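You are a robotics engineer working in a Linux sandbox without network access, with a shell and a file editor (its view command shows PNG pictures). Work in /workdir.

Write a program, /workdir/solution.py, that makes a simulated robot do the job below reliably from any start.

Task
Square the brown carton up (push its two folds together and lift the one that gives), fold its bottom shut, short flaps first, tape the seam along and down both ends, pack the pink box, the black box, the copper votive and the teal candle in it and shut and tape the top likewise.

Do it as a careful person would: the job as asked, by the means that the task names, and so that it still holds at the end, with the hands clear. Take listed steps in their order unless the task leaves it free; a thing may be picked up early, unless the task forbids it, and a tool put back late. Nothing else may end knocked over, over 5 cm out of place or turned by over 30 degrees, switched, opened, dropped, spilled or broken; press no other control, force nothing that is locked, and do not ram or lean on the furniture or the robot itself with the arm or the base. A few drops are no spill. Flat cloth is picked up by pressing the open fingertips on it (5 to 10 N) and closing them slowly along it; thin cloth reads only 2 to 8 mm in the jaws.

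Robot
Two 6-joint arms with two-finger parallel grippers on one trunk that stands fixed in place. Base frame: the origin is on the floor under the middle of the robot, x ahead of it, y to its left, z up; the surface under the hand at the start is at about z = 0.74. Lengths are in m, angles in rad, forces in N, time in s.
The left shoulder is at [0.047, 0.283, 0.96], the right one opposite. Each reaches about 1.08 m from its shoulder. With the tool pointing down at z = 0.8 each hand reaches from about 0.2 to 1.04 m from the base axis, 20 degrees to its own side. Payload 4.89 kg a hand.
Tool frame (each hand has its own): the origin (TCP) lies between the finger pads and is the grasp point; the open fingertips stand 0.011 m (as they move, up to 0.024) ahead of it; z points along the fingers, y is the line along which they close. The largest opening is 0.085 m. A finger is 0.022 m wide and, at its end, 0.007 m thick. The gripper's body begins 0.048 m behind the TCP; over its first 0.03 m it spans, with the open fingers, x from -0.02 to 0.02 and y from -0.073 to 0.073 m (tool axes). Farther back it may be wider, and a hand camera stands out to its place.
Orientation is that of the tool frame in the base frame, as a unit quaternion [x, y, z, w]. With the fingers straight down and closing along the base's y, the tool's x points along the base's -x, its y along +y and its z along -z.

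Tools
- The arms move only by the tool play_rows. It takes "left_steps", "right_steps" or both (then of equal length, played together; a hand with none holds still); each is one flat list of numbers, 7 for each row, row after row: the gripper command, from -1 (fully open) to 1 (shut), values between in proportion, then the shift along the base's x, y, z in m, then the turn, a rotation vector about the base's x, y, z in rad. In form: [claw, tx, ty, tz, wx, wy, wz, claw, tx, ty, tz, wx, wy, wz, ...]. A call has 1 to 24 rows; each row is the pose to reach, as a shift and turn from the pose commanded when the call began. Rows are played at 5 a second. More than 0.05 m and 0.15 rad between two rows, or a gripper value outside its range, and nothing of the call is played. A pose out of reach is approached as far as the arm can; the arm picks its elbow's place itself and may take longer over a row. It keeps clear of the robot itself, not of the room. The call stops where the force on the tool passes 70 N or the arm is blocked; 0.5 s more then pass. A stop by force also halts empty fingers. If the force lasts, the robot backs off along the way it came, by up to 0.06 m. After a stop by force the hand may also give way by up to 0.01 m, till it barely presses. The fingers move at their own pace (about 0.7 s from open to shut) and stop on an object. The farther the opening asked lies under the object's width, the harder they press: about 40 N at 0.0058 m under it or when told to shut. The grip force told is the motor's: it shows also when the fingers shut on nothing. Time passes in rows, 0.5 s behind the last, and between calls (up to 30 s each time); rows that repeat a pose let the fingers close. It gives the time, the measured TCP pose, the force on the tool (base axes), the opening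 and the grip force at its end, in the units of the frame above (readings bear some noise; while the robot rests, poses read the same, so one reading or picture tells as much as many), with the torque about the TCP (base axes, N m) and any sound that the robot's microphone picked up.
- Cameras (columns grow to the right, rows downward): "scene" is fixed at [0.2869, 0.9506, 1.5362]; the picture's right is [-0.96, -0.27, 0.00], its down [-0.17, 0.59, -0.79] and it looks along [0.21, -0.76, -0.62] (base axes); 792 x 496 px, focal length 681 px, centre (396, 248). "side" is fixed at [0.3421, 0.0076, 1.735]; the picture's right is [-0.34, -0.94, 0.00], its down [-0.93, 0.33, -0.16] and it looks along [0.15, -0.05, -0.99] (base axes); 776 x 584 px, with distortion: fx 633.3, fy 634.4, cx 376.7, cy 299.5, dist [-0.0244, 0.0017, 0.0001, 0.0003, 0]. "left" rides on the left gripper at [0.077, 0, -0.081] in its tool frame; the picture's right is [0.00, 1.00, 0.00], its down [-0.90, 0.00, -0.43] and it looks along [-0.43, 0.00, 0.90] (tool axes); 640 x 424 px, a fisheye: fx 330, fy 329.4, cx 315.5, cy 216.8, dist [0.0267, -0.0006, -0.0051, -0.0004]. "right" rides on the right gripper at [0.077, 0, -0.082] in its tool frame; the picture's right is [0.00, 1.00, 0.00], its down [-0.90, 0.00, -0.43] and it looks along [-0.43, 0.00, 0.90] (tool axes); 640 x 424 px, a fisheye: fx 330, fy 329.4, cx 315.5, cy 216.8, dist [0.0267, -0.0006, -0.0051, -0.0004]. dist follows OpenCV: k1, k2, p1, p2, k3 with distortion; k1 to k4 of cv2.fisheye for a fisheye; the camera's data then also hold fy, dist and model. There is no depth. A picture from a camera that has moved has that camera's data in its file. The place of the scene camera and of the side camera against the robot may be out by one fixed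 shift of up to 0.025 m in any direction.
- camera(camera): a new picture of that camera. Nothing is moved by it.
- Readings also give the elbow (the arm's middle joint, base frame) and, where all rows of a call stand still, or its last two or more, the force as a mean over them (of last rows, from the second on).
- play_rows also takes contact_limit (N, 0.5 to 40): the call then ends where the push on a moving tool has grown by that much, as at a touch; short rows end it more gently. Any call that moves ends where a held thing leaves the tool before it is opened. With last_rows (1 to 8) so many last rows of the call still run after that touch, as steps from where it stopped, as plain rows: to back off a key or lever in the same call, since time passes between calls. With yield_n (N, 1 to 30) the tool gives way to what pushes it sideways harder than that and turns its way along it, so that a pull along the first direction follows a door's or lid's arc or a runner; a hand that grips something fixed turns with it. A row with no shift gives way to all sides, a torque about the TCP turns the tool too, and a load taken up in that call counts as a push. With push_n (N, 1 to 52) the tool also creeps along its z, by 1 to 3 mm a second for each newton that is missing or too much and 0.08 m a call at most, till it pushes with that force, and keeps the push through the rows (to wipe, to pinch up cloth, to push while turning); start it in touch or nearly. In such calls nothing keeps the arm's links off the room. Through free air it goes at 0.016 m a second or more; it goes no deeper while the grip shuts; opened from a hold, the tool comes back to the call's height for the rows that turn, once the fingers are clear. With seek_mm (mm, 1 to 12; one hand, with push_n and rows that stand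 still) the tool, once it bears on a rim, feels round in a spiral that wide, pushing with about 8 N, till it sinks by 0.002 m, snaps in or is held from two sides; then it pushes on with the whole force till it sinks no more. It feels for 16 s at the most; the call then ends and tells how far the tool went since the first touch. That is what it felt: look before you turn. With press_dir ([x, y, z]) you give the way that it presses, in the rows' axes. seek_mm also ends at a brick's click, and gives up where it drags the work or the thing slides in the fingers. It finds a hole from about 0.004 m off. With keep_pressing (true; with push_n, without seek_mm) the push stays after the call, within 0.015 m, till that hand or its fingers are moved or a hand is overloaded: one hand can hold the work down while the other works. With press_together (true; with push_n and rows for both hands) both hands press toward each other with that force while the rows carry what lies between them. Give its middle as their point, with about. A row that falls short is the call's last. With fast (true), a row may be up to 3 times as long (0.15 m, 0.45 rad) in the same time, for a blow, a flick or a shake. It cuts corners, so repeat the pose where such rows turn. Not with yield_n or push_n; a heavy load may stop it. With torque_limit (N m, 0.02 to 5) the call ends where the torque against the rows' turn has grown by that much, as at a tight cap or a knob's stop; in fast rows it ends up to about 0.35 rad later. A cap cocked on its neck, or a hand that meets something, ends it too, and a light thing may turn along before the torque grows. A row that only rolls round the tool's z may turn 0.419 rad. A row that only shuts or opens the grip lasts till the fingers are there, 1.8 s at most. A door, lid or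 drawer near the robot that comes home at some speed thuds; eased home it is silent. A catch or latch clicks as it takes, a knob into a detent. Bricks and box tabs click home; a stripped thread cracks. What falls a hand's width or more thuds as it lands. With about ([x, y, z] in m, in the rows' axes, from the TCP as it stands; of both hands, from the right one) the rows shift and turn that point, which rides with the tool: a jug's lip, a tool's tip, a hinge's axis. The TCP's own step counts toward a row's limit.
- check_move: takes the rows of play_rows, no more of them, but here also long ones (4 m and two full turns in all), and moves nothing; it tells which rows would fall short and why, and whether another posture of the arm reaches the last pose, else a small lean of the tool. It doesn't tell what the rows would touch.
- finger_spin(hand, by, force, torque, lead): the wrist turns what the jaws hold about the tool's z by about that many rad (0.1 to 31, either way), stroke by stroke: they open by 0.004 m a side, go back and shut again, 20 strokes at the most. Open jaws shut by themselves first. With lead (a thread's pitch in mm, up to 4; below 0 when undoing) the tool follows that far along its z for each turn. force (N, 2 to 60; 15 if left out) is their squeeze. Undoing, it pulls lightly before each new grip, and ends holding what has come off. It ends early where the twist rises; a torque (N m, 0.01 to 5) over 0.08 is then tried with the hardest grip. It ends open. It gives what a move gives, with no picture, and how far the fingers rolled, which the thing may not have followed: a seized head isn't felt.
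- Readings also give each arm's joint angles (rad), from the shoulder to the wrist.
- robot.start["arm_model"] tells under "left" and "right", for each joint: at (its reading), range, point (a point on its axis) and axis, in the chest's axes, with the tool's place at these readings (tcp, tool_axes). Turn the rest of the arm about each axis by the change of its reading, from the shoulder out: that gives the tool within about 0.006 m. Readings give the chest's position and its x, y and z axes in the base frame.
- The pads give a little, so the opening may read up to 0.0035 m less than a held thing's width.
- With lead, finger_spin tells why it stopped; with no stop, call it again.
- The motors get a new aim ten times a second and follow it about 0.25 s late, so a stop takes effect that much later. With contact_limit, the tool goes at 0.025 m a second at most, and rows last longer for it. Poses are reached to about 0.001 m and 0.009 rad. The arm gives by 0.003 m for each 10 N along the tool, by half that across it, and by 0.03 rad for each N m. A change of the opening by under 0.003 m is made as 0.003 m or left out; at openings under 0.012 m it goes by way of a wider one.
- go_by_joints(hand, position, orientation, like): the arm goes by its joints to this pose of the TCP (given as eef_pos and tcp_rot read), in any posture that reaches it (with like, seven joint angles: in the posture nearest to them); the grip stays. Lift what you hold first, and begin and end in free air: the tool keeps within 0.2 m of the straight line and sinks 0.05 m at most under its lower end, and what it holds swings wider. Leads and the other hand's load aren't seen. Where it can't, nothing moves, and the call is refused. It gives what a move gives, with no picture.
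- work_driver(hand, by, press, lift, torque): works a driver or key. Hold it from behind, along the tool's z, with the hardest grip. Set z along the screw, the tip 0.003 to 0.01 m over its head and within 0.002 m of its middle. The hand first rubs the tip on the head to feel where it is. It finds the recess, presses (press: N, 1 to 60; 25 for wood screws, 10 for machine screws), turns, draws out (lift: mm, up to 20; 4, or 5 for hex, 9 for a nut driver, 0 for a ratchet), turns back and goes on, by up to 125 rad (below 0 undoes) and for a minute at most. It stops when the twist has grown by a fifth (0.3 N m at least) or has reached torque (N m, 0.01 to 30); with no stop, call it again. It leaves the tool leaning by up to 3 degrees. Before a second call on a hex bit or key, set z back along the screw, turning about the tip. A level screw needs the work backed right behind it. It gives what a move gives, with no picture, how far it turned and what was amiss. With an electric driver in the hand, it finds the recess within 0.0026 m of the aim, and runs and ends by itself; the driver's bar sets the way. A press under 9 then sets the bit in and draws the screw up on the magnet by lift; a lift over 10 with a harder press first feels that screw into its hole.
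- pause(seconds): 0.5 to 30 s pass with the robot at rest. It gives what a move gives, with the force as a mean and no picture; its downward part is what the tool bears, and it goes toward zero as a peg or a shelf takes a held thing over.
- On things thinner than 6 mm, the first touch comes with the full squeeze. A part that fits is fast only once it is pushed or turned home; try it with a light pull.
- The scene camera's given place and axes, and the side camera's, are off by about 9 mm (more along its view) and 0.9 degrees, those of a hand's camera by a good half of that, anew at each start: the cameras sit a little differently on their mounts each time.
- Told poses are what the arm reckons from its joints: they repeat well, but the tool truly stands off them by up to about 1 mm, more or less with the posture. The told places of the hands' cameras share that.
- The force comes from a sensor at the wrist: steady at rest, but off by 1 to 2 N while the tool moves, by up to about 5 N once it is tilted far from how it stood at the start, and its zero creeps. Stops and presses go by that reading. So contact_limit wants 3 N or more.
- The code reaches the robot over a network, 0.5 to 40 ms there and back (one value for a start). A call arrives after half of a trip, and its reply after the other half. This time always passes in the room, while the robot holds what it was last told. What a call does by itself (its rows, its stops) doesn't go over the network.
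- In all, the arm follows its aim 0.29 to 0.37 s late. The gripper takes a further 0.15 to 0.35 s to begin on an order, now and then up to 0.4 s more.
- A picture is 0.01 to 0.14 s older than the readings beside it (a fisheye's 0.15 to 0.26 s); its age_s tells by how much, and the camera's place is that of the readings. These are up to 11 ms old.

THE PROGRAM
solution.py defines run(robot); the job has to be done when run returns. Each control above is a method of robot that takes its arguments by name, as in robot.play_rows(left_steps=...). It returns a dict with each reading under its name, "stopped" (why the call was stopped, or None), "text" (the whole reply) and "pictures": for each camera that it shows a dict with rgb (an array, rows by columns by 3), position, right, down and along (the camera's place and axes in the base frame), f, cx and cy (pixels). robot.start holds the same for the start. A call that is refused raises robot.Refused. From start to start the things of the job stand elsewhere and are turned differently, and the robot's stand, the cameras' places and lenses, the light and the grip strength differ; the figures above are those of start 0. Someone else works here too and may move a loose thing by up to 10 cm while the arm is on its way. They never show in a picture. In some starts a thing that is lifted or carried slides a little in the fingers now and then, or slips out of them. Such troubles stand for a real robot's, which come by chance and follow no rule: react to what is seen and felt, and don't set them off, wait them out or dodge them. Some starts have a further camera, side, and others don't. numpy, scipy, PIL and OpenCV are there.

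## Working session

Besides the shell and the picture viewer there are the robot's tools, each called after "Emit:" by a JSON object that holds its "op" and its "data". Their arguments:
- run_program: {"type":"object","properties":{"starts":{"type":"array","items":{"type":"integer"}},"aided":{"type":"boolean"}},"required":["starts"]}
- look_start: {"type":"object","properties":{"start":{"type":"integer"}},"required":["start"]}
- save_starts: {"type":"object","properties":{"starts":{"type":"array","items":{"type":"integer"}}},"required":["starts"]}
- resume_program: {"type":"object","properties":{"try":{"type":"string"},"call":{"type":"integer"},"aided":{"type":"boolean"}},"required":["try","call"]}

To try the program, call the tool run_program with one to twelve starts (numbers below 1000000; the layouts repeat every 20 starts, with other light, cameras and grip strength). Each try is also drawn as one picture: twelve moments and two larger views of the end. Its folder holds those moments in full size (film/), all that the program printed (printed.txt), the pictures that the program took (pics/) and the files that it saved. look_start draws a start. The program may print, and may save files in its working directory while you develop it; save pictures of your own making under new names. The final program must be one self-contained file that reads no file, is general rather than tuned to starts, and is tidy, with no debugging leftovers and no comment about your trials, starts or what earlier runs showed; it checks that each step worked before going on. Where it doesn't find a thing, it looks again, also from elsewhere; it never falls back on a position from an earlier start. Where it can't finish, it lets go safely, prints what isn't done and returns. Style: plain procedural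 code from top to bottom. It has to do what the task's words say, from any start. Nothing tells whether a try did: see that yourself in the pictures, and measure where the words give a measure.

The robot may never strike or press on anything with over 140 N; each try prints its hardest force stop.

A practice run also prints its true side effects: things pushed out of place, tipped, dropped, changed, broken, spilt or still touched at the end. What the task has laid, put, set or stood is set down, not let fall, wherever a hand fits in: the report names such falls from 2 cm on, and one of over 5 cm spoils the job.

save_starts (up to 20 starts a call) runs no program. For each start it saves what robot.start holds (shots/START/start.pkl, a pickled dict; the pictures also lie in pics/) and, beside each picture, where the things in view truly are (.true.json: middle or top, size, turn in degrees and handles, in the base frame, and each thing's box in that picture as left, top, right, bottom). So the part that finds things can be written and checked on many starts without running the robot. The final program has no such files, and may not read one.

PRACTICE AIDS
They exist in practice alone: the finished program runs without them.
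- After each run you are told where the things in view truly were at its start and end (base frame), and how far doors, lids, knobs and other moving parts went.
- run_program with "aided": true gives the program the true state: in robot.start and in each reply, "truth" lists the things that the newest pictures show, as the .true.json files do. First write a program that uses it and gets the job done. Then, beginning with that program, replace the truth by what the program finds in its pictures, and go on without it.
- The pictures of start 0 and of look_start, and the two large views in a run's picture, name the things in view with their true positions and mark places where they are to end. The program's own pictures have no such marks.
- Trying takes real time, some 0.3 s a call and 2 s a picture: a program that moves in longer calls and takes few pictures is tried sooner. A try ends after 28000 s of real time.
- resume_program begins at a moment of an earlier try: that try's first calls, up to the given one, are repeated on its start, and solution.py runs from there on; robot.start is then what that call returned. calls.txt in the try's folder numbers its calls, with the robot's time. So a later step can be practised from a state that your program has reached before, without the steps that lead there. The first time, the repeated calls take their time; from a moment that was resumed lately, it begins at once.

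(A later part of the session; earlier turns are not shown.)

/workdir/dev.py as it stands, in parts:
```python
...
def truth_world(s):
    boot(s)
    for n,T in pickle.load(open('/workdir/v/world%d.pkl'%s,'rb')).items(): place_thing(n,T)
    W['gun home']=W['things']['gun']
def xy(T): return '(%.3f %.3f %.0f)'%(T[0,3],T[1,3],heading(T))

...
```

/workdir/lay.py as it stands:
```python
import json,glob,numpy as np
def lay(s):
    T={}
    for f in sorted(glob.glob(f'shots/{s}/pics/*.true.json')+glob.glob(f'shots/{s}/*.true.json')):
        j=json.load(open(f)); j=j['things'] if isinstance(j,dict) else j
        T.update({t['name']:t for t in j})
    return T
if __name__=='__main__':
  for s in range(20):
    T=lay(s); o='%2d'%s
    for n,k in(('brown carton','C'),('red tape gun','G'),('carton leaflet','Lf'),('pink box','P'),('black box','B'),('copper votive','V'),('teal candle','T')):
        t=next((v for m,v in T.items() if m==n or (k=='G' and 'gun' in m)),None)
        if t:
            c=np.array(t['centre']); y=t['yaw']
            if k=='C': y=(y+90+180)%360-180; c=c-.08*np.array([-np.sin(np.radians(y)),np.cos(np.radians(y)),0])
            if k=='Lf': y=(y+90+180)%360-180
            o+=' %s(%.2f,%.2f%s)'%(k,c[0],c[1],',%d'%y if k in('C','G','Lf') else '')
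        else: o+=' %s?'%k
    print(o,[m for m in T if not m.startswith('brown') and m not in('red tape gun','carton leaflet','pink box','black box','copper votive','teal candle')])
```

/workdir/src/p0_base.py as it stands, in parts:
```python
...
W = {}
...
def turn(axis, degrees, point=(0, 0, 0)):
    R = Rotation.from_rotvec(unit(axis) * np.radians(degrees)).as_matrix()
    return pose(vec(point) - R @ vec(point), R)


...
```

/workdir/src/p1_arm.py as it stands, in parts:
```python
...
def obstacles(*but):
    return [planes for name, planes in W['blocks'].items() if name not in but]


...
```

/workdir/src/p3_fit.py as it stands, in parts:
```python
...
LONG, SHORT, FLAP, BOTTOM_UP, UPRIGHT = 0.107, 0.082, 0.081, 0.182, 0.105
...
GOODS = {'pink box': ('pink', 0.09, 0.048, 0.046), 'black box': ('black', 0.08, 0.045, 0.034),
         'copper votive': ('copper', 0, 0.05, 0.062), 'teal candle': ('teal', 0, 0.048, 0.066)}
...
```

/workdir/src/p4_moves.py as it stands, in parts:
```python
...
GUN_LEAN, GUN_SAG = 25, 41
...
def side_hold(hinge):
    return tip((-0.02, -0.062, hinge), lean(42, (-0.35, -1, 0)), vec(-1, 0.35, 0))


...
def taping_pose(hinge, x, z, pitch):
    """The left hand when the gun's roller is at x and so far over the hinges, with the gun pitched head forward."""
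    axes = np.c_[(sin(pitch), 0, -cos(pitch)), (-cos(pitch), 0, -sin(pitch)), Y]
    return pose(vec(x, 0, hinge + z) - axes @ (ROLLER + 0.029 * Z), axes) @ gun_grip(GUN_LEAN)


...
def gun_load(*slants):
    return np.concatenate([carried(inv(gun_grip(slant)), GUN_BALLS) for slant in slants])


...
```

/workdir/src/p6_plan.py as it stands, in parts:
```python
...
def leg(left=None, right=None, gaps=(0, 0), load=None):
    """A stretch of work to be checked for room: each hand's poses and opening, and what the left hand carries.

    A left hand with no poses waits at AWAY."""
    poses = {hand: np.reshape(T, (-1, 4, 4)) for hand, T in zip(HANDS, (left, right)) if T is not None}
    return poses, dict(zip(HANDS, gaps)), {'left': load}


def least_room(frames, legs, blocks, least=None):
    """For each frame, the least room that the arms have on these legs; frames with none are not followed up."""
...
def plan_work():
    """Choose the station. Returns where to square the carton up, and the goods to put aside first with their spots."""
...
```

```bash
cd /workdir && cat src/p2_see.py src/p3_fit.py; cat dev.py
```

```text
# ---------------------------------------------------------------- the hand cameras

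def camera_pose(picture):
    axes = np.c_[picture['right'], picture['down'], picture['along']]
    return pose(picture['position'], Rotation.from_matrix(axes).as_matrix())


def viewpoint(hand, eye, target, toward):
    """The tool pose from which the hand's camera looks at target, with its picture's foot toward that side."""
    along = unit(vec(target) - eye)
    down = unit(toward - along * (toward @ along))
    return pose(eye, np.c_[np.cross(down, along), down, along]) @ inv(W['mount'][hand])


def fisheye(view, angle):
    return angle * np.polyval([*view['dist'][::-1], 1], angle * angle)


def project(view, points):
    local = apply(inv(view['told'] @ W['askew'][view['hand']]), points)
    radius = np.hypot(local[..., 0], local[..., 1]) + 1e-9
    scale = fisheye(view, np.minimum(np.arctan2(radius, local[..., 2]), 1.5)) / radius
    return local[..., :2] * scale[..., None] * view['focal'] + view['centre']


def rays(view, pixels):
    """The directions of these pixels in the camera's own frame."""
    offset = (pixels - view['centre']) / view['focal']
    radius = norm(offset, axis=-1, keepdims=True) + 1e-9
    angle = np.interp(radius, fisheye(view, np.linspace(0, 1.5, 400)), np.linspace(0, 1.5, 400))
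    return np.concatenate([offset / radius * np.sin(angle), np.cos(angle)], -1)


def sample(image, pixels):
    """The image's values at these pixels; nan outside it."""
    rows = pixels.reshape(-1, pixels.shape[-2], 2).astype(np.float32)
    values = [cv2.remap(image, rows[i:i + 30000], None, cv2.INTER_LINEAR, borderValue=[np.nan] * 4)
              for i in range(0, len(rows), 30000)]
    return np.concatenate(values).reshape(pixels.shape[:-1] + image.shape[2:])


def make_view(hand, picture):
    """A picture with its colours balanced on the grey table, and nan where the robot is in the way."""
    view = {'hand': hand, 'told': camera_pose(picture), 'dist': picture['dist'], 'raw': picture['rgb'],
            'focal': vec(picture['f'], picture['fy']), 'centre': vec(picture['cx'], picture['cy'])}
    hidden = (cv2.blur(picture['rgb'].max(2), (5, 5)) < 3).astype(np.uint8)
    for other in HANDS:
        for ball in arm_balls(other, solve_joints(other, W['at'][other]), opening(other)):
            local = apply(inv(view['told']), ball[:3])
            if local[2] > max(ball[3], 0.2 * norm(local)):
                size = 1.15 * np.arcsin(ball[3] / norm(local)) * picture['f'] + 14
                cv2.circle(hidden, project(view, ball[:3]).astype(int), int(size), 1, -1)
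    colours = cv2.GaussianBlur(picture['rgb'].astype(np.float32), (0, 0), 0.6) + 1
    colours[hidden > 0] = np.nan
    seen = colours[::3, ::3].reshape(-1, 3)
    seen = seen[(seen[:, 1] > 70) & (seen.max(1) < 235)]
    tints = np.log(seen / seen[:, 1:2])
    tint = np.zeros(3)
    for width in (0.2, 0.12, 0.08, 0.05):
        near = norm(tints - tint, axis=1) < width
        tint = np.median(tints[near], 0) if near.sum() > 200 else tint
    level = np.median(seen[near, 1]) if near.sum() > 200 else 140
    view['colours'] = (colours / np.exp(tint) / level).astype(np.float32)
    return view


def look(hand):
    reply = W['robot'].camera(camera=hand)
    note(reply)
    return make_view(hand, reply['pictures'][hand])


def calibrate(views):
    """Find how each camera truly sits on its hand, from spots that several pictures show."""
    sift = cv2.SIFT_create(1500, contrastThreshold=0.02, enable_precise_upscale=True)
    spots = []
    for view in views:
        points, codes = sift.detectAndCompute(cv2.cvtColor(view['raw'], cv2.COLOR_RGB2GRAY),
                                              np.isfinite(view['colours'][..., 0]).astype(np.uint8))
        spots.append((rays(view, vec([point.pt for point in points])), codes))
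    pairs = []
    for i, j in itertools.combinations(range(len(views)), 2):
        found = [(a.queryIdx, a.trainIdx) for a, b in cv2.BFMatcher().knnMatch(spots[i][1], spots[j][1], k=2)
                 if a.distance < 0.75 * b.distance]
        if found:
            first, second = np.transpose(found)
            pairs.append((i, j, spots[i][0][first], spots[j][0][second]))

    def askew(values):
        return {hand: pose(v[:3], Rotation.from_rotvec(v[3:]).as_matrix()) for hand, v in zip(HANDS, values.reshape(2, 6))}

    def misses(values):
        mounts = askew(values)
        frames = [view['told'] @ mounts[view['hand']] for view in views]
        out = []
        for i, j, a, b in pairs:
            a, b, line = a @ frames[i][:3, :3].T, b @ frames[j][:3, :3].T, unit(frames[j][:3, 3] - frames[i][:3, 3])
            across = np.cross(a, line)
            out.append(np.sum(across * b, 1) / np.hypot(norm(across, axis=1), norm(np.cross(b, line), axis=1)))
        return np.concatenate(out) * 330

    values = np.zeros(12)
    for scale in (4, 1.5, 0.5):
        good = np.abs(misses(values)) < 4 * scale
        values = least_squares(lambda v: np.r_[misses(v)[good], v * np.tile(np.repeat([60, 30], 3), 2)], values,
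                               loss='cauchy', f_scale=scale, x_scale=0.01).x
    W['askew'] = askew(values)
    return good.sum()


# ---------------------------------------------------------------- finding things by their outlines

def ramp(value, low, high):
    return np.clip((value - low) / (high - low), 0, 1)


def printed(light):
    """How much fine bright print there is about each pixel."""
    light = np.nan_to_num(light)
    return cv2.blur(cv2.morphologyEx(light, cv2.MORPH_TOPHAT, np.ones((5, 5))), (11, 11))


# How much a pixel looks like each kind of thing, from its log red/green, log blue/green and log brightness.
TONES = {
    'card': lambda r, b, l: ramp(r - b, 0.08, 0.38) * ramp(-b - 0.5 * r, -0.06, 0.03),
    'red': lambda r, b, l: ramp(r + 0.6 * b, 0.1, 0.55) * ramp(b, 0.3, 0.1),
    'pink': lambda r, b, l: ramp(r + b, 0.03, 0.13) * ramp(b, -0.03, 0.02) * ramp(l, -0.6, -0.3),
    'teal': lambda r, b, l: ramp(-r, 0.08, 0.38) * ramp(b, 0.2, 0.1),
    'black': lambda r, b, l: np.maximum(ramp(-l, 0.15, 0.65), ramp(printed(l), 0.03, 0.1)) * ramp(np.abs(r + b / 2), 0.15, 0.07),
    'copper': lambda r, b, l: ramp(r, 0.05, 0.25) * ramp(r + b, -0.04, 0.06) * ramp(b, 0.03, -0.02) * ramp(r, 0.8, 0.65),
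    'grey': lambda r, b, l: ramp(np.hypot(r, b), 0.2, 0.08) * ramp(l, -0.7, -0.35),
    'paper': lambda r, b, l: ramp(l, 0.0, 0.25) * ramp(r - b, 0.02, 0.07) * ramp(r - b, 0.33, 0.22),
    'any': lambda r, b, l: np.dstack([2.5 * r, 2.5 * b, l]),
}


def tone(view, kind):
    if kind not in view:
        red, green, blue = np.moveaxis(np.log(view['colours']), -1, 0)
        view[kind] = TONES[kind](red - green, blue - green, green).astype(np.float32)
    return view[kind]


def contrast(inner, outer, kind):
    return np.tanh(2 * norm(inner - outer, axis=-1)) if kind == 'any' else inner - outer


def rectangle(x0, x1, y0, y1, z):
    return vec((x0, y0, z), (x1, y0, z), (x1, y1, z), (x0, y1, z))


def disc(x, y, radius, z):
    angles = np.arange(0, 360, 15)
    return np.c_[x + radius * cos(angles), y + radius * sin(angles), np.full(24, z)]


def prism(top, depth):
    """The faces of a solid that reaches this far down from its top face."""
    return [top] + [vec(a, b, b - depth * Z, a - depth * Z) for a, b in zip(top, np.roll(top, -1, 0))]


def outline(faces):
    """Points along the faces' edges, as weights on the faces' corners; and for each its edge's way and outward way."""
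    corners = np.concatenate(faces)
    spacing = np.ptp(corners, axis=0).max() / 24
    weights, ways, outs, first = [], [], [], 0
    for face in faces:
        for i, (a, b) in enumerate(zip(face, np.roll(face, -1, 0))):
            count, way, radial = int(norm(b - a) / spacing) + 1, unit(b - a), a - face.mean(0)
            row = np.zeros((count, len(corners)))
            row[:, first + (i + 1) % len(face)] = (np.arange(count) + 0.5) / count
            row[:, first + i] = 1 - row.sum(1)
            weights.append(row)
            ways += [way] * count
            outs += [unit(radial - way * (radial @ way))] * count
        first += len(face)
    return np.concatenate(weights), vec(ways), vec(outs)


def silhouette(view, faces):
    filled = np.zeros(view['raw'].shape[:2], np.uint8)
    for face in faces:
        border = np.linspace(face, np.roll(face, -1, 0), 6, axis=1).reshape(-1, 3)
        cv2.fillPoly(filled, [np.round(project(view, border) * 16).astype(np.int32)], 1, shift=4)
    return filled


def cover(views, faces):
    """The views without what these faces fill."""
    return [dict({key: value for key, value in view.items() if key not in TONES},
                 colours=np.where(silhouette(view, faces)[..., None], np.float32('nan'), view['colours'])) for view in views]


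def rim(view, faces, points, ways, outs):
    """The points' pixels and outward normals, and which of them lie on the solid's silhouette."""
    pixels = project(view, points)
    normals = unit(project(view, points + 0.001 * ways) - pixels)[:, ::-1] * [1, -1]
    normals *= np.sign(np.sum(normals * (project(view, points + 0.001 * outs) - pixels), 1))[:, None]
    beyond = sample(silhouette(view, faces).astype(np.float32), pixels[:, None] + normals[:, None] * [[2.5], [4.5]])
    return pixels, normals, beyond.max(1) < 0.5


def grid(x, y, half_x, half_y, step):
    """Points on the table's plane round x, y."""
    xs, ys = (middle + step * np.arange(-round(half / step), round(half / step) + 1) for middle, half in ((x, half_x), (y, half_y)))
    return np.stack(np.meshgrid(xs, ys, [TABLE]), -1).reshape(-1, 3)


def search(faces, kind, views, places, yaws, inset, near=None):
    """The x, y and yaw at which the shape is most plainly of its kind inside and not outside, and its score.

    A solid is judged by the silhouette that it shows at the pose near; flat faces need no such pose."""
    weights, ways, outs = outline(faces)
    points = weights @ np.concatenate(faces)
    places = places[:, None]
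    picks = [np.arange(len(points)) for _ in views]
    if near is not None:
        placed = [apply(near, face) for face in faces]
        picks = [np.flatnonzero(rim(view, placed, apply(near, points), ways @ near[:3, :3].T, outs @ near[:3, :3].T)[2]) for view in views]

    def score(origins, axes, most):
        total, count, seen = np.zeros((3, len(origins)))
        for view, pick in zip(views, picks):
            pick = pick[np.linspace(0, len(pick) - 1, min(most, len(pick))).astype(int)]
            if len(pick):
                inner, outer = (sample(tone(view, kind), project(view, origins + (points + s * inset * outs)[pick] @ axes)) for s in (-1, 1))
                steps = contrast(inner, outer, kind)
                total += np.nansum(steps, 1)
                count += np.isfinite(steps).sum(1) + 0.1 * len(pick)
                seen = np.maximum(seen, np.isfinite(steps).mean(1))
        return total / np.maximum(count, 1), 0.2 + 0.8 * seen

    turns = np.stack([turn(Z, yaw)[:3, :3].T for yaw in yaws])
    rough = np.stack([np.multiply(*score(places, axes, 12)) for axes in turns])
    which_yaw, which_place = np.unravel_index(np.argsort(-rough, axis=None)[:400], rough.shape)
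    fine, weight = score(places[which_place], turns[which_yaw], 100)
    best = np.argmax(fine * weight)
    return vec(*places[which_place[best], 0, :2], yaws[which_yaw[best]]), fine[best]


def fit(shape, kind, views, start, trust=(), reaches=(10, 6, 3, 3), frame=flat_pose):
    """Move a shape (x, y, yaw, then the shape's own values, each known to about trust) onto its edges in the views.

    Returns the values, and the share of its visible outline that then lies on an edge."""
    def faces_at(values):
        return [apply(frame(*values[:3]), face) for face in shape(*values[3:])]

    values = vec(start)
    scale = vec(0.05, 0.05, 30, *trust)
    for reach in reaches:
        faces = faces_at(values)
        weights, ways, outs = outline(faces)
        offsets = np.arange(-reach - 1.5, reach + 1.6, 0.5)
        middles, edges, visible = offsets[3:-3], [], 0
        for view in views:
            pixels, normals, outside = rim(view, faces, weights @ np.concatenate(faces), ways, outs)
            profile = sample(tone(view, kind), pixels[:, None] + offsets[:, None] * normals[:, None])
            drop = contrast(profile[:, :-6], profile[:, 6:], kind)
            if kind == 'any':
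                outside |= weights[:, :len(faces[0])].any(1)
            outside &= np.isfinite(drop).all(1)
            drop = np.nan_to_num(drop).clip(0)
            peak = middles[(drop * (1 - 0.4 * np.abs(middles) / reach)).argmax(1)]
            drop = drop ** 2 * (np.abs(middles - peak[:, None]) < 2.1)
            found = pixels + normals * (drop @ middles / (drop.sum(1) + 1e-9))[:, None]
            good = outside & (drop.max(1) > 0.06)
            edges.append((view, weights[good], found[good], normals[good]))
            visible += outside.sum()

        def misses(trial):
            corners = np.concatenate(faces_at(trial))
            return np.concatenate([np.sum((project(view, w @ corners) - found) * normals, 1) for view, w, found, normals in edges]
                                  + [(trial - start) / scale])

        values = least_squares(misses, values, x_scale=scale, loss='cauchy', f_scale=reach / 4, max_nfev=12).x
    return values, (np.abs(misses(values)[:-len(values)]) < 1.8).sum() / (visible + 5)


# ---------------------------------------------------------------- the things

# Half the carton's length and width between its walls' middles, the flaps' length, and the height of the
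# long flaps' hinges when it stands on its open top flaps and when it stands on its shut bottom.
LONG, SHORT, FLAP, BOTTOM_UP, UPRIGHT = 0.107, 0.082, 0.081, 0.182, 0.105
LYING = pose((0.1315, 0, 0.0837), np.c_[Y, -Z, -X])

# name: (tone, length (0 if round), width, height)
GOODS = {'pink box': ('pink', 0.09, 0.048, 0.046), 'black box': ('black', 0.08, 0.045, 0.034),
         'copper votive': ('copper', 0, 0.05, 0.062), 'teal candle': ('teal', 0, 0.048, 0.066)}


def flat_shape():
    return (prism(rectangle(-0.1315, 0.1315, -0.182, 0.022, 0.012), 0.009) + prism(rectangle(-0.1315, 0.1315, 0, 0.182, 0.0035), 0.0035)
            + [rectangle(-0.128, 0.128, 0.02, 0.182, 0.009), rectangle(-0.05, 0.05, -0.186, 0.186, 0.008)])


def carton_shape(hinge, shear, *bends):
    """The set-up carton with its upper flaps (far, left, near, right) bent inward by so many degrees."""
    skew = np.eye(3)
    skew[1, 0] = np.tan(np.radians(shear))
    faces = []
    for out, bend in zip((X, Y, -X, -Y), bends):
        along = np.cross(Z, out)
        half, width, top = (LONG, SHORT, hinge - 0.0035) if out[0] else (SHORT, LONG, hinge)
        crease, way = out * (half + 0.001) + top * Z, FLAP * (Z * cos(bend) - out * sin(bend))
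        faces.append(vec([crease + s * (width + 0.001) * along - z * Z for s, z in ((-1, 0), (1, 0), (1, top), (-1, top))]) @ skew)
        faces.append(vec([crease + s * (width - 0.005) * along + k * way for s, k in ((-1, 0), (1, 0), (1, 1), (-1, 1))]) @ skew)
    return faces


def good_shape(name):
    _, length, width, height = GOODS[name]
    if length:
        return prism(rectangle(-length / 2, length / 2, -width / 2, width / 2, height), height)
    return prism(disc(0, 0, width / 2, height), 0.01)


def gun_shape():
    return [disc(0.037, 0.0095, 0.0385, 0.054)] + prism(rectangle(-0.1535, -0.027, -0.029, -0.007, 0.041), 0.024)


def leaflet_shape():
    return [vec((-0.0965, -0.21, 0.002), (0.0965, -0.21, 0.265), (0.0965, 0.21, 0.265), (-0.0965, 0.21, 0.002))]


def table_shape():
    return [rectangle(0, 0.6, 0, 0.9, 0)]


def hull(T, points):
    """An obstacle, as the planes round these points of frame T."""
    return np.unique(ConvexHull(apply(T, points)).equations.round(6), axis=0)


def place_thing(name, T):
    """Note where a thing is, and the room that it takes."""
    if name in GOODS and not GOODS[name][1]:
        T = pose(T[:3, 3])
    W['things'][name] = T
    if name in GOODS:
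        top = good_shape(name)[0] if GOODS[name][1] else disc(0, 0, GOODS[name][2] * 0.53, GOODS[name][3])[::3]
        W['blocks'][name] = hull(T, np.r_[top, top * (1, 1, 0)])
    elif name == 'gun':
        rim = (-0.155, -0.031), (-0.155, -0.005), (0.02, 0.066), (0.06, 0.066), (0.1, 0.03), (0.158, -0.04), (0.15, -0.067)
        W['blocks'][name] = hull(T, [(x, y, z) for x, y in rim for z in (0, 0.058)])
    elif name == 'leaflet':
        W['blocks'][name] = hull(T, np.r_[rectangle(-0.1, 0.1, -0.212, 0.212, 0), rectangle(0.09, 0.1, -0.212, 0.212, 0.268)])
    elif name == 'table':
        W['blocks']['lamp beside it'] = block(T @ shift(0.455, -0.28, -0.7), (0.065, 0.365, 1.015))
        W['blocks']['wall behind it'] = block(T @ shift(0.735, 0.3, -0.7), (0.2, 2, 2))
        W['blocks']['its far end'] = hull(T, np.r_[rectangle(0, 0.6, 0.86, 1.7, 0), rectangle(0, 0.6, 1.15, 1.7, 0.35)])
    elif name == 'flat':
        W['blocks']['carton'] = block(T, (0.263, 0.372, 0.013))


import pickle,glob,time,json,os,sys
exec(''.join(open(f).read() for f in sorted(glob.glob('/workdir/src/p[0-9]*.py'))))
from lay import lay
class R: pass
def boot(s):
    W.clear(); r=R(); r.start=pickle.load(open(f'/workdir/shots/{s%20}/start.pkl','rb')); start_up(r)
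    W['mount']={h:inv(W['at'][h])@camera_pose(r.start['pictures'][h]) for h in HANDS}
    W['askew']={h:np.eye(4) for h in HANDS}
    return r
def survey_views(s):
    if s>9: V=run_views('023_start%d'%s,range(8)); W['things']={}; W['askew']={h:np.eye(4) for h in HANDS}; W['blocks']={k:W['blocks'][k] for k in ('bench','mast','head')}; return V,lay(s)
    boot(s); d=sorted(glob.glob(f'/workdir/runs/02[23]_start{s}'))[-1]; out=pickle.load(open(d+'/views.pkl','rb'))
    fs=[f for f in sorted(glob.glob(d+'/pics/*.png')) if '/000_' not in f]; V=[]; T=lay(s%20)
    for p,f in zip(out,fs):
        p['rgb']=cv2.imread(f)[:,:,::-1].copy(); W['at']=p['at']; V.append(make_view(p['hand'],p))
        W['mount'][p['hand']]=inv(p['at'][p['hand']])@camera_pose(p)
        t=p['truth']; T.update({x['name']:x for x in (t['things'] if isinstance(t,dict) else t)})
    return V,T
def show(ims,f='/workdir/v/a.png',cols=4,w=480):
    ims=[cv2.resize(np.ascontiguousarray(i),(w,int(w*ims[0].shape[0]/ims[0].shape[1])),interpolation=cv2.INTER_AREA if w<=i.shape[1] else cv2.INTER_CUBIC) for i in ims]
    ims=[i if i.ndim==3 else cv2.cvtColor(i,cv2.COLOR_GRAY2RGB) for i in ims]
    ims+=[ims[0]*0]*(-len(ims)%cols)
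    cv2.imwrite(f,np.vstack([np.hstack(ims[i:i+cols]) for i in range(0,len(ims),cols)])[:,:,::-1])
def u8(c,k=140): return np.clip(np.nan_to_num(c*k,nan=0),0,255).astype(np.uint8)
np.set_printoptions(suppress=True,precision=4,linewidth=200)
def draw(v,faces,im=None,col=(0,255,0)):
    im=u8(v['colours']) if im is None else im
    for f in faces:
        b=np.linspace(f,np.roll(f,-1,0),8,axis=1).reshape(-1,3); cv2.polylines(im,[np.round(project(v,b)*16).astype(np.int32)],True,col,1,cv2.LINE_AA,4)
    return im
def crop(im,uv,r): return cv2.getRectSubPix(im,(2*r,2*r),tuple(map(float,np.clip(uv,0,[639,423]))))
ar=np.arange
def truth_world(s):
    boot(s)
    for n,T in pickle.load(open('/workdir/v/world%d.pkl'%s,'rb')).items(): place_thing(n,T)
    W['gun home']=W['things']['gun']
def xy(T): return '(%.3f %.3f %.0f)'%(T[0,3],T[1,3],heading(T))

def trace(*a): print('   ',*[np.round(x,3) if isinstance(x,(float,np.ndarray,np.floating)) else x for x in a])
def run_views(d,idx=None):
    d=sorted(glob.glob('/workdir/runs/'+d))[-1]; boot(int(d.split('start')[-1])); out=pickle.load(open(d+'/views.pkl','rb'))
    fs=[f for f in sorted(glob.glob(d+'/pics/*.png')) if '/000_' not in f][-len(out):]; V=[]
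    for i,(p,f) in enumerate(zip(out,fs)):
        if (idx is not None and i not in idx) or p['hand']=='scene': continue
        p['rgb']=cv2.imread(f)[:,:,::-1].copy(); W['at']=p['at']; W['reply']=p['reply']; v=make_view(p['hand'],p); v['truth']=p['truth']; V.append(v)
        W['mount'][p['hand']]=inv(p['at'][p['hand']])@camera_pose(p); W['askew']=p['askew']; W['things']=p['things']; W['blocks']=p['blocks']
    return V
def state(d,k):
    d=sorted(glob.glob('/workdir/runs/'+d))[-1]; W.update(pickle.load(open(d+'/state.pkl','rb'))[k])

def why(frame,legs,blocks):
    for k,(poses,gaps,loads) in enumerate(legs):
        q={h:solve_joints(h,frame@T) for h,T in poses.items()}; b={h:arm_balls(h,q[h],gaps[h],loads.get(h)) for h in q}; d={}
        for h in q:
            lo,hi=W['limits'][h]; sl=np.minimum(q[h]-lo,hi-q[h]).min(0)*.3
            d[h[0]+'j%d'%np.nan_to_num(sl,nan=-1).argmin()]=np.nan_to_num(sl,nan=-1).min()
            d[h[0]+'own']=np.minimum(pair_gap(b[h][...,:5,:],b[h][...,18:,:]),pair_gap(b[h][...,9:17,:],b[h][...,23:,:])+.015).min()
            d[h[0]+'table']=(b[h][...,2]-b[h][...,3]).min()-TABLE+.025
            for n in blocks: d[h[0]+':'+n[:7]]=ball_gap(b[h],[W['blocks'][n]]).min()
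        if len(q)==2: d['pair']=pair_gap(b['left'],b['right']).min()
        print('   leg',k,' '.join('%s=%.0f'%(n,v*1000) for n,v in sorted(d.items(),key=lambda x:np.nan_to_num(x[1],nan=-1))[:3] if not v>=.035))
def why2(s,*fr,lim=15):
  import io,contextlib
  truth_world(s); bl=[n for n in W['blocks'] if n!='carton' and n not in GOODS]
  for f in fr:
    F=flat_pose(*f); b=io.StringIO()
    with contextlib.redirect_stdout(b):
        why(F,taping_legs(UPRIGHT)+taping_legs(BOTTOM_UP),[n for n in bl if n!='gun']); why(F,closing_legs(UPRIGHT,25)+closing_legs(BOTTOM_UP,0)+packing_legs()+tumble_legs(32)+tumble_legs(45),bl)
    names='tU2 tU1 tUt tB2 tB1 tBt cU0 cU1 cU2 cB0 cB1 cB2 spX spY p0 p1 p2 p3 t32b t32a t45b t45a'.split()
    bad=lambda l:[x for x in l.replace(' =','=').split()[2:] if '=' in x and float(x.split('=')[1])<lim]
    print(' ',f,'table %.3f'%table_room(F[None],.11,.085)[0],' | '.join(n+' '+' '.join(bad(l)) for n,l in zip(names,b.getvalue().split('\n')) if bad(l)))
```

```bash
cd /workdir && cat > t9.py <<'E'
exec(open('dev.py').read())
for s in map(int,sys.argv[1:]):
    truth_world(s); P,moves=plan_work(); S=W['station']; o='%d %s'%(s,xy(S))
    for p in (-52,-60,-66,-72):
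        r=[min(least_room((S@turn(Z,sp))[None],[leg([taping_pose(h,*a) for a in ((0.125,0.012,p),(0.115,-0.056,p))],side_hold(h),(0.022,0),gun_load(GUN_LEAN))],obstacles('carton','gun',*GOODS))[0] for sp in (-3,0,4)) for h in (BOTTOM_UP,UPRIGHT)]
        o+='  %d: %.0f/%.0f'%(p,r[0]*1000,r[1]*1000)
    print(o)
E
./par t9.py
```

```text
0 (0.520 0.000 8)  -52: 26/26  -60: 20/20  -66: 16/-3  -72: -1000/-32
1 (0.520 0.040 8)  -52: 35/35  -60: 31/31  -66: 29/10  -72: -1000/-18
2 (0.500 0.060 16)  -52: 27/27  -60: 4/4  -66: -13/-24  -72: -27/-52
3 (0.540 -0.020 16)  -52: 16/5  -60: 4/4  -66: -4/-4  -72: -11/-11
4 (0.440 0.000 16)  -52: 18/18  -60: 8/-3  -66: -1/-32  -72: -16/-60
5 (0.500 0.020 8)  -52: 30/30  -60: 25/2  -66: 17/-28  -72: -12/-56
6 (0.420 -0.020 8)  -52: 22/22  -60: 15/-5  -66: 10/-29  -72: -16/-57
7 (0.500 0.060 16)  -52: 27/27  -60: 21/21  -66: 17/0  -72: 15/-27
8 (0.460 0.040 16)  -52: 24/24  -60: 17/12  -66: 13/-16  -72: 0/-44
9 (0.460 -0.040 16)  -52: 16/4  -60: 2/2  -66: -8/-8  -72: -16/-16
10 (0.440 -0.020 0)  -52: 34/9  -60: 12/-32  -66: -17/-62  -72: -46/-78
11 (0.440 -0.020 0)  -52: 34/28  -60: 11/-13  -66: -6/-42  -72: -26/-70
12 (0.500 0.020 8)  -52: 30/30  -60: 25/25  -66: 23/23  -72: 20/20
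13 (0.500 0.060 16)  -52: 27/27  -60: 6/5  -66: -11/-23  -72: -25/-51
14 (0.540 0.040 8)  -52: 22/22  -60: 22/22  -66: -1000/22  -72: -1000/-1000
15 (0.480 0.040 16)  -52: 23/21  -60: 16/-8  -66: 9/-36  -72: -19/-60
16 (0.420 -0.020 16)  -52: 16/16  -60: 4/-13  -66: -3/-42  -72: -26/-71
17 (0.480 0.020 16)  -52: 20/20  -60: 11/11  -66: 6/6  -72: 2/-0
18 (0.480 0.000 8)  -52: 26/26  -60: 20/-15  -66: -0/-29  -72: -17/-55
19 (0.440 0.040 16)  -52: 24/14  -60: 15/-21  -66: -6/-51  -72: -35/-67
```

```bash
cd /workdir; grep -n -B14 -A4 "near, top, far" runs/047_start109/log.txt | tail -19 | cut -c1-150; echo; grep -n -B10 -A4 "near, top, far" runs/047_start103/log.txt | head -15 | cut -c1-150; ls runs/047_start109/film | head -20
```

```text
571-1037.6    . l[553, 30, 1051] F[-2.1, -0.7, 2.4] o22g26 r[461, -79, 865] F[0.1, 0.0, 1.0] o0 heard: rip, rip
572-1038.8    . l[553, 30, 1051] F[-2.2, -0.8, 2.3] o22g25 r[461, -79, 865] F[0.0, 0.3, 1.1] o0 
573-1041.6    . l[614, 50, 1034] F[-2.3, -0.7, -1.1] o22g26 r[461, -79, 865] F[-0.1, 0.0, 1.3] o0 heard: rip
574-1042.8    . l[614, 50, 1034] F[-0.7, 0.3, 3.5] o22g26 r[461, -79, 865] F[0.1, 0.0, 1.1] o0 
575-1044.1    . l[614, 50, 1034] F[-1.5, -0.1, 1.5] o22g25 r[461, -79, 865] F[0.0, 0.0, 1.0] o0 
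576-1046.9    . l[669, 67, 1006] F[-1.2, 0.2, 0.9] o22g26 r[461, -79, 865] F[0.1, 0.0, 1.0] o0 heard: rip
577-1048.8    . l[690, 74, 1004] F[-1.3, -0.3, -5.2] o22g25 r[461, -79, 865] F[-0.4, -0.1, 1.3] o0 
578-1048.8 tape heard 5 0 True
579-1050.0    . l[692, 75, 1000] F[1.1, 0.9, -0.9] o22g25 r[461, -79, 865] F[-0.1, -0.1, 1.1] o0 
580-1051.2    . l[688, 73, 999] F[2.0, 0.7, -3.1] o22g26 r[461, -79, 865] F[-0.2, -0.6, 1.4] o0 
581-1052.5    . l[685, 73, 1000] F[2.5, 1.1, -3.3] o22g25 r[461, -79, 865] F[-0.6, -0.1, 1.8] o0 heard: rip
582-1053.7    . l[682, 71, 998] F[1.4, 0.8, -4.2] o22g25 r[461, -79, 865] F[-0.2, -0.4, 1.6] o0 
583-1054.9    . l[679, 70, 998] F[2.1, 0.9, -4.3] o22g26 r[461, -79, 865] F[-0.4, -0.2, 1.4] o0 
584-1058.0    . l[678, 70, 941] F[1.1, 0.9, -4.9] o22g26 r[461, -79, 865] F[-0.3, -0.4, 1.4] o0 
585:1058.0 near, top, far -0.114 0.011 0.098
586-1058.0 tape heard 1 0 True
587-1060.0    . l[657, 64, 957] F[1.1, 0.8, -5.8] o22g26 r[461, -79, 865] F[-0.2, -0.5, 1.7] o0 heard: snap
588-1061.8    . l[657, 63, 1042] F[-1.4, -0.3, -5.8] o22g26 r[461, -79, 865] F[0.6, 0.2, 1.0] o0 
589-1063.2    . l[657, 63, 1042] F[-1.3, -0.2, -5.6] o22g26 r[460, -106, 955] F[1.2, 0.1, -1.1] o0 

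205- 370.1    . l[693, 33, 1112] F[-3.3, 1.0, -1.2] o22g30 r[551, -108, 944] F[0.6, -0.6, 19.6] o0 
206- 371.4    . l[694, 33, 1112] F[-2.8, 1.2, 1.7] o22g30 r[551, -108, 944] F[0.9, -0.6, 19.6] o0 
207- 374.3    . l[747, 54, 1083] F[-3.4, 1.4, -2.4] o22g30 r[551, -108, 944] F[0.9, -0.4, 19.8] o0 heard: rip
208- 375.6    . l[747, 54, 1081] F[-2.7, 1.3, 2.6] o22g30 r[551, -108, 944] F[1.0, -0.5, 19.7] o0 
209- 376.8    . l[747, 53, 1081] F[-4.1, 0.8, 0.3] o22g29 r[551, -108, 944] F[0.9, -0.4, 19.8] o0 
210- 378.9    . l[773, 64, 1080] F[-3.4, 1.3, -6.9] o22g30 r[551, -108, 944] F[0.2, -0.3, 20.2] o0 heard: rip
211- 378.9 tape heard 5 0 True
212- 380.1    . l[774, 65, 1075] F[-0.5, 2.1, -5.3] o22g29 r[551, -108, 944] F[-0.1, -0.5, 19.8] o0 
213- 381.4    . l[772, 64, 1075] F[1.2, 2.3, -5.3] o22g29 r[551, -108, 944] F[0.1, -0.4, 20.2] o0 heard: rip
214- 384.5    . l[772, 64, 1016] F[0.1, 2.0, -7.0] o22g29 r[551, -108, 944] F[0.3, -0.8, 20.2] o0 
215: 384.5 near, top, far -0.108 0.009 0.115
216- 384.5 tape heard 1 0 True
217- 386.6    . l[751, 55, 1032] F[1.7, 2.1, -6.4] o22g30 r[551, -108, 944] F[-0.1, -0.7, 20.0] o0 heard: snap
218- 389.0    . l[792, 72, 1118] F[-2.6, 1.2, -7.7] o22g29 r[551, -108, 944] F[0.6, -0.7, 19.8] o0 
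219- 390.5    . l[793, 72, 1117] F[-3.4, 1.5, -7.1] o22g30 r[552, -134, 1027] F[3.0, 0.5, 0.4] o0 
00_0s.png
01_61s.png
02_108s.png
03_137s.png
04_192s.png
05_276s.png
06_387s.png
07_539s.png
08_749s.png
09_875s.png
10_1027s.png
11_1087s.png
```

```bash
cd /workdir && awk '$1>870' runs/047_start109/log.txt | cut -c1-150 | sed -n 1,100p | grep -v "^ *[0-9.]* *pic" | awk '{print}' | cut -c1-140
```

```text
 870.5    . l[493, 124, 1129] F[-0.6, 0.3, -0.1] o0 r[524, 21, 866] F[-1.1, -2.2, 9.7] o60g3 
 870.5 top shut [ 0.461  0.002 17.417 -2.874 90.    89.958 90.    90.   ] 0.631 0.836
 870.5 ===== 9 tape its top
 870.5 gun slant 25
 874.7    . l[807, 295, 874] F[-0.7, 0.0, -0.8] o60 r[524, 21, 866] F[-0.8, -2.8, 9.5] o60g3 
 874.7 gun [  0.876   0.253 -44.998] 0.769 0.892
 876.0    . l[812, 290, 810] F[-0.7, 0.1, -0.7] o60 r[524, 21, 866] F[-0.3, -2.0, 9.4] o60g3 
 878.5    . l[826, 276, 769] F[-0.6, 0.3, -0.8] o60 r[524, 21, 866] F[-0.7, -2.6, 9.6] o60g3 
 880.5    . l[826, 276, 769] F[-0.3, 0.0, 1.9] o22g11 r[524, 21, 866] F[-0.5, -2.4, 9.5] o60g3 
 881.9    . l[826, 276, 786] F[-0.7, 0.3, -4.4] o22g11 r[524, 21, 866] F[-0.8, -2.6, 9.8] o60g3 
 883.8    . l[826, 276, 786] F[-0.7, 0.6, -4.6] o22g25 r[524, 21, 866] F[-0.7, -2.5, 10.0] o60g3 
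 886.2    . l[826, 276, 938] F[-0.6, 0.4, -5.2] o22g26 r[524, 21, 866] F[-1.1, -2.4, 10.0] o60g2 
 887.4    . l[826, 276, 938] F[-0.9, 0.4, -5.2] o22g26 r[524, 21, 866] F[-1.0, -2.4, 9.9] o60g3 
 888.6    . l[825, 276, 938] F[-0.6, 0.1, -5.2] o22g26 r[524, 21, 865] F[-1.7, -3.1, 12.1] o60g4 
 891.0    . l[722, 275, 988] F[-0.8, 0.1, -1.6] o0 r[524, 21, 868] F[0.4, -2.6, 5.9] o60g3 heard: thud | stopped in row 6 (left hand): the h
 895.7    . l[400, 175, 1010] F[-1.1, 0.1, -1.6] o0 r[524, 21, 868] F[0.2, -2.7, 6.9] o60g2 
 898.3    . l[422, 108, 1011] F[-0.9, 0.2, -1.9] o0 r[524, 21, 868] F[0.3, -2.3, 6.6] o60g3 
 899.5    . l[415, 132, 1071] F[-1.1, -0.4, -1.7] o0 r[524, 21, 868] F[0.9, -2.8, 6.1] o60g3 
 904.0    . l[246, -66, 1033] F[-0.9, -0.1, -1.6] o0 r[524, 21, 868] F[0.3, -2.1, 6.4] o60g2 
 906.1    . l[254, -62, 965] F[-1.1, -0.6, -1.9] o0 r[524, 21, 868] F[0.1, -2.2, 6.4] o60 
 907.9    . l[270, -58, 976] F[-1.5, -0.4, -2.0] o0 r[524, 21, 868] F[0.3, -2.4, 6.5] o60g2 
 909.1    . l[276, -56, 980] F[-1.5, -0.5, -2.0] o0 r[524, 22, 868] F[0.3, -2.3, 6.5] o60 
 910.4    . l[282, -54, 985] F[-1.3, -0.7, -1.9] o0 r[524, 22, 868] F[0.4, -2.3, 6.7] o60g2 
 911.6    . l[285, -53, 988] F[-1.3, -0.2, -1.8] o0 r[524, 22, 868] F[0.4, -2.3, 6.5] o60g3 
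 912.8    . l[285, -53, 994] F[-1.1, -0.3, -2.1] o0 r[524, 22, 868] F[0.2, -2.1, 6.6] o60g3 
 918.3    . l[344, -35, 1052] F[-1.2, -0.6, -1.5] o0 r[524, 22, 868] F[0.3, -2.3, 6.4] o60g2 
 918.3 tape heard 0 0 False
 920.1    . l[344, -35, 1137] F[-1.3, -0.3, -2.0] o0 r[524, 22, 868] F[0.6, -2.5, 6.4] o60g2 
 925.3    . l[538, 81, 1319] F[-1.6, -0.1, -2.3] o0 r[524, 22, 868] F[-0.3, -1.3, 7.2] o59 
 928.9    . l[826, 277, 939] F[-0.7, 0.0, -1.1] o0 r[524, 22, 868] F[0.1, -1.8, 6.5] o59 
 931.0    . l[826, 277, 940] F[-0.6, -0.3, -1.0] o60 r[524, 22, 868] F[0.4, -1.9, 6.5] o59 
 932.4    . l[814, 289, 1036] F[-0.9, 0.1, -1.7] o60 r[524, 22, 868] F[0.4, -1.7, 5.9] o59 
 934.3    . l[832, 327, 960] F[-0.8, 0.1, -0.2] o60 r[524, 22, 868] F[0.1, -1.7, 6.5] o59 
 936.8    . l[898, 336, 959] F[-0.8, 0.2, -0.1] o60 r[524, 22, 868] F[0.1, -1.6, 6.6] o59g2 
 936.8 gun [  0.748   0.211 -11.683] 0.665 0.684
 936.8 gun slant 25
 940.8    . l[669, 208, 873] F[-0.3, 0.4, -1.1] o60 r[524, 22, 868] F[0.0, -1.4, 6.5] o59 
 940.8 gun [  0.747   0.211 -11.478] 0.887 0.892
 942.2    . l[674, 207, 810] F[-1.1, 0.1, -0.8] o60 r[524, 22, 868] F[0.4, -1.5, 6.3] o59g2 
 944.6    . l[692, 204, 769] F[-0.6, -0.1, -0.7] o60 r[524, 22, 868] F[0.2, -1.8, 6.7] o59g2 
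 946.8    . l[692, 204, 769] F[0.1, 0.2, -0.9] o22g10 r[524, 22, 868] F[0.2, -1.8, 6.6] o59g2 
 948.3    . l[692, 203, 786] F[-1.2, 0.5, -4.0] o22g11 r[524, 22, 868] F[0.4, -1.8, 6.6] o59 
 950.1    . l[692, 203, 786] F[-0.7, 0.2, -4.1] o22g26 r[524, 22, 868] F[0.1, -1.7, 6.7] o59g2 
 952.5    . l[692, 204, 939] F[-1.0, 0.2, -5.0] o22g26 r[524, 22, 868] F[0.1, -1.9, 6.9] o59g2 
 954.6    . l[826, 277, 939] F[-1.1, 0.6, -5.2] o22g26 r[524, 22, 868] F[0.1, -1.6, 6.6] o59g2 
 957.6    . l[827, 277, 795] F[-0.6, 0.8, -2.4] o22g26 r[524, 22, 868] F[0.1, -1.4, 6.5] o59 
 959.3    . l[826, 277, 769] F[-1.1, 0.2, 1.1] o22g26 r[524, 22, 868] F[0.5, -1.5, 6.1] o59 
 961.8    . l[827, 277, 769] F[-0.8, 0.3, -1.1] o60 r[524, 22, 868] F[0.3, -1.8, 6.2] o59 
 963.2    . l[814, 289, 863] F[-0.7, 0.0, -0.9] o60 r[524, 22, 868] F[0.9, -1.4, 5.8] o59g2 
 968.3    . l[398, 112, 1129] F[-0.4, 0.5, -0.1] o60 r[524, 22, 868] F[0.6, -1.2, 6.5] o59g2 
 970.8    . l[494, 124, 1129] F[-0.7, 0.1, -0.1] o60 r[524, 22, 868] F[0.5, -1.6, 6.4] o59 
 970.8 top shut [ 0.462  0.002 17.47  -3.004 90.    89.957 90.    90.   ] 0.696 0.862
 970.8 gun slant 25
 974.9    . l[808, 294, 873] F[-0.8, 0.2, -0.7] o60 r[524, 22, 868] F[0.5, -1.8, 6.4] o59g2 
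 974.9 gun [  0.877   0.253 -45.078] 0.767 0.891
 976.3    . l[814, 290, 810] F[-0.7, 0.5, -0.8] o60 r[524, 22, 868] F[0.6, -1.1, 6.1] o59 
 978.7    . l[827, 277, 770] F[-0.5, 0.5, -0.7] o60 r[524, 22, 868] F[0.2, -1.5, 6.7] o59 
 980.8    . l[828, 277, 770] F[0.0, 0.7, -0.7] o22g10 r[524, 22, 868] F[0.5, -1.6, 6.7] o59 
 982.2    . l[827, 276, 787] F[-1.1, 1.0, -3.9] o22g10 r[524, 22, 868] F[0.5, -1.8, 6.8] o59g2 
 983.8    . l[827, 276, 787] F[-0.9, 0.6, -4.3] o22g26 r[524, 22, 868] F[0.4, -1.5, 6.8] o59 
 986.3    . l[827, 276, 939] F[-0.5, 0.4, -5.6] o22g26 r[524, 22, 868] F[0.4, -1.5, 6.6] o59 
 987.5    . l[827, 276, 939] F[-0.7, 0.4, -5.7] o22g26 r[524, 22, 866] F[-0.4, -2.2, 8.1] o59 
 988.7    . l[827, 276, 939] F[-0.4, 0.3, -5.5] o22g26 r[524, 22, 866] F[-1.1, -2.7, 10.5] o60g2 
 990.0    . l[827, 276, 939] F[-0.4, 0.5, -5.3] o22g26 r[524, 22, 866] F[-1.1, -2.8, 10.3] o60g3 
 991.2    . l[827, 276, 939] F[-0.5, 0.4, -5.2] o22g26 r[524, 22, 866] F[-1.7, -1.1, 12.2] o60g3 
 994.7    . l[574, 248, 1031] F[-0.7, -0.1, -5.6] o22g26 r[524, 22, 866] F[-0.6, -1.5, 11.8] o60g3 
 998.0    . l[401, 175, 1010] F[-1.0, 0.1, -5.8] o22g26 r[524, 22, 866] F[-1.2, -1.3, 12.2] o60g3 
1000.4    . l[422, 109, 1011] F[-1.3, 1.1, -5.8] o22g25 r[524, 22, 866] F[-1.4, -1.0, 12.3] o60g3 
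1001.6    . l[415, 132, 1071] F[-1.0, -0.2, -6.1] o22g25 r[524, 22, 866] F[-0.7, -1.4, 11.6] o60g3 
1006.0    . l[245, -66, 1034] F[-1.2, -0.3, -5.9] o22g25 r[524, 22, 866] F[-1.5, -1.3, 12.1] o60g2 
1008.1    . l[255, -63, 965] F[-1.2, 0.0, -5.9] o22g25 r[524, 22, 866] F[-1.3, -1.2, 12.2] o60g3 
1009.9    . l[269, -59, 975] F[-4.3, -1.3, -6.2] o22g26 r[524, 22, 866] F[-1.0, -1.3, 12.1] o60g3 
1011.1    . l[272, -58, 977] F[-5.0, -1.5, -6.6] o22g26 r[524, 22, 866] F[-0.6, -1.0, 11.8] o60g2 heard: rip
1012.4    . l[275, -57, 979] F[-6.1, -2.1, -6.6] o22g26 r[524, 22, 866] F[0.2, -0.3, 11.6] o60g3 
1013.6    . l[275, -57, 985] F[-5.4, -1.9, -6.5] o22g25 r[524, 22, 866] F[0.2, -0.4, 11.7] o60g3 
1016.9    . l[292, -51, 1045] F[-1.2, -0.1, -6.3] o22g26 r[524, 22, 866] F[0.0, -0.6, 12.0] o60g2 heard: rip, rip
1020.1    . l[335, -38, 1052] F[-1.3, 0.2, -2.7] o22g25 r[524, 22, 866] F[0.0, -0.6, 11.5] o60g3 
1020.1 tape heard 2 0 True
1021.3    . l[334, -38, 1051] F[-2.2, 0.1, 1.7] o22g26 r[524, 22, 866] F[0.2, -0.3, 11.1] o60g2 
1023.6    . l[373, -26, 1053] F[-1.9, -0.8, 1.7] o22g26 r[524, 22, 866] F[0.6, -0.3, 11.1] o60g3 heard: rip
1025.6    . l[410, -15, 1054] F[-1.3, -0.3, 1.2] o22g25 r[524, 22, 866] F[0.2, -0.5, 11.3] o60g2 heard: rip
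1025.6 tape heard 2 0 True
1027.0    . l[410, -14, 1054] F[-1.7, -0.4, 1.9] o22g26 r[557, -84, 900] F[1.0, 0.0, -0.2] o67 
1029.5    . l[410, -14, 1054] F[-1.6, 0.2, 2.0] o22g26 r[461, -79, 898] F[0.7, 0.3, -0.2] o0 
1031.5    . l[409, -14, 1054] F[-1.6, 0.0, 2.1] o22g25 r[461, -79, 865] F[0.1, 0.4, 1.3] o0 
1034.1    . l[466, 4, 1054] F[-2.4, 0.0, 1.4] o22g25 r[461, -79, 865] F[0.2, 0.2, 1.0] o0 heard: rip
1037.6    . l[553, 30, 1051] F[-2.1, -0.7, 2.4] o22g26 r[461, -79, 865] F[0.1, 0.0, 1.0] o0 heard: rip, rip
1038.8    . l[553, 30, 1051] F[-2.2, -0.8, 2.3] o22g25 r[461, -79, 865] F[0.0, 0.3, 1.1] o0 
1041.6    . l[614, 50, 1034] F[-2.3, -0.7, -1.1] o22g26 r[461, -79, 865] F[-0.1, 0.0, 1.3] o0 heard: rip
1042.8    . l[614, 50, 1034] F[-0.7, 0.3, 3.5] o22g26 r[461, -79, 865] F[0.1, 0.0, 1.1] o0 
1044.1    . l[614, 50, 1034] F[-1.5, -0.1, 1.5] o22g25 r[461, -79, 865] F[0.0, 0.0, 1.0] o0 
1046.9    . l[669, 67, 1006] F[-1.2, 0.2, 0.9] o22g26 r[461, -79, 865] F[0.1, 0.0, 1.0] o0 heard: rip
```

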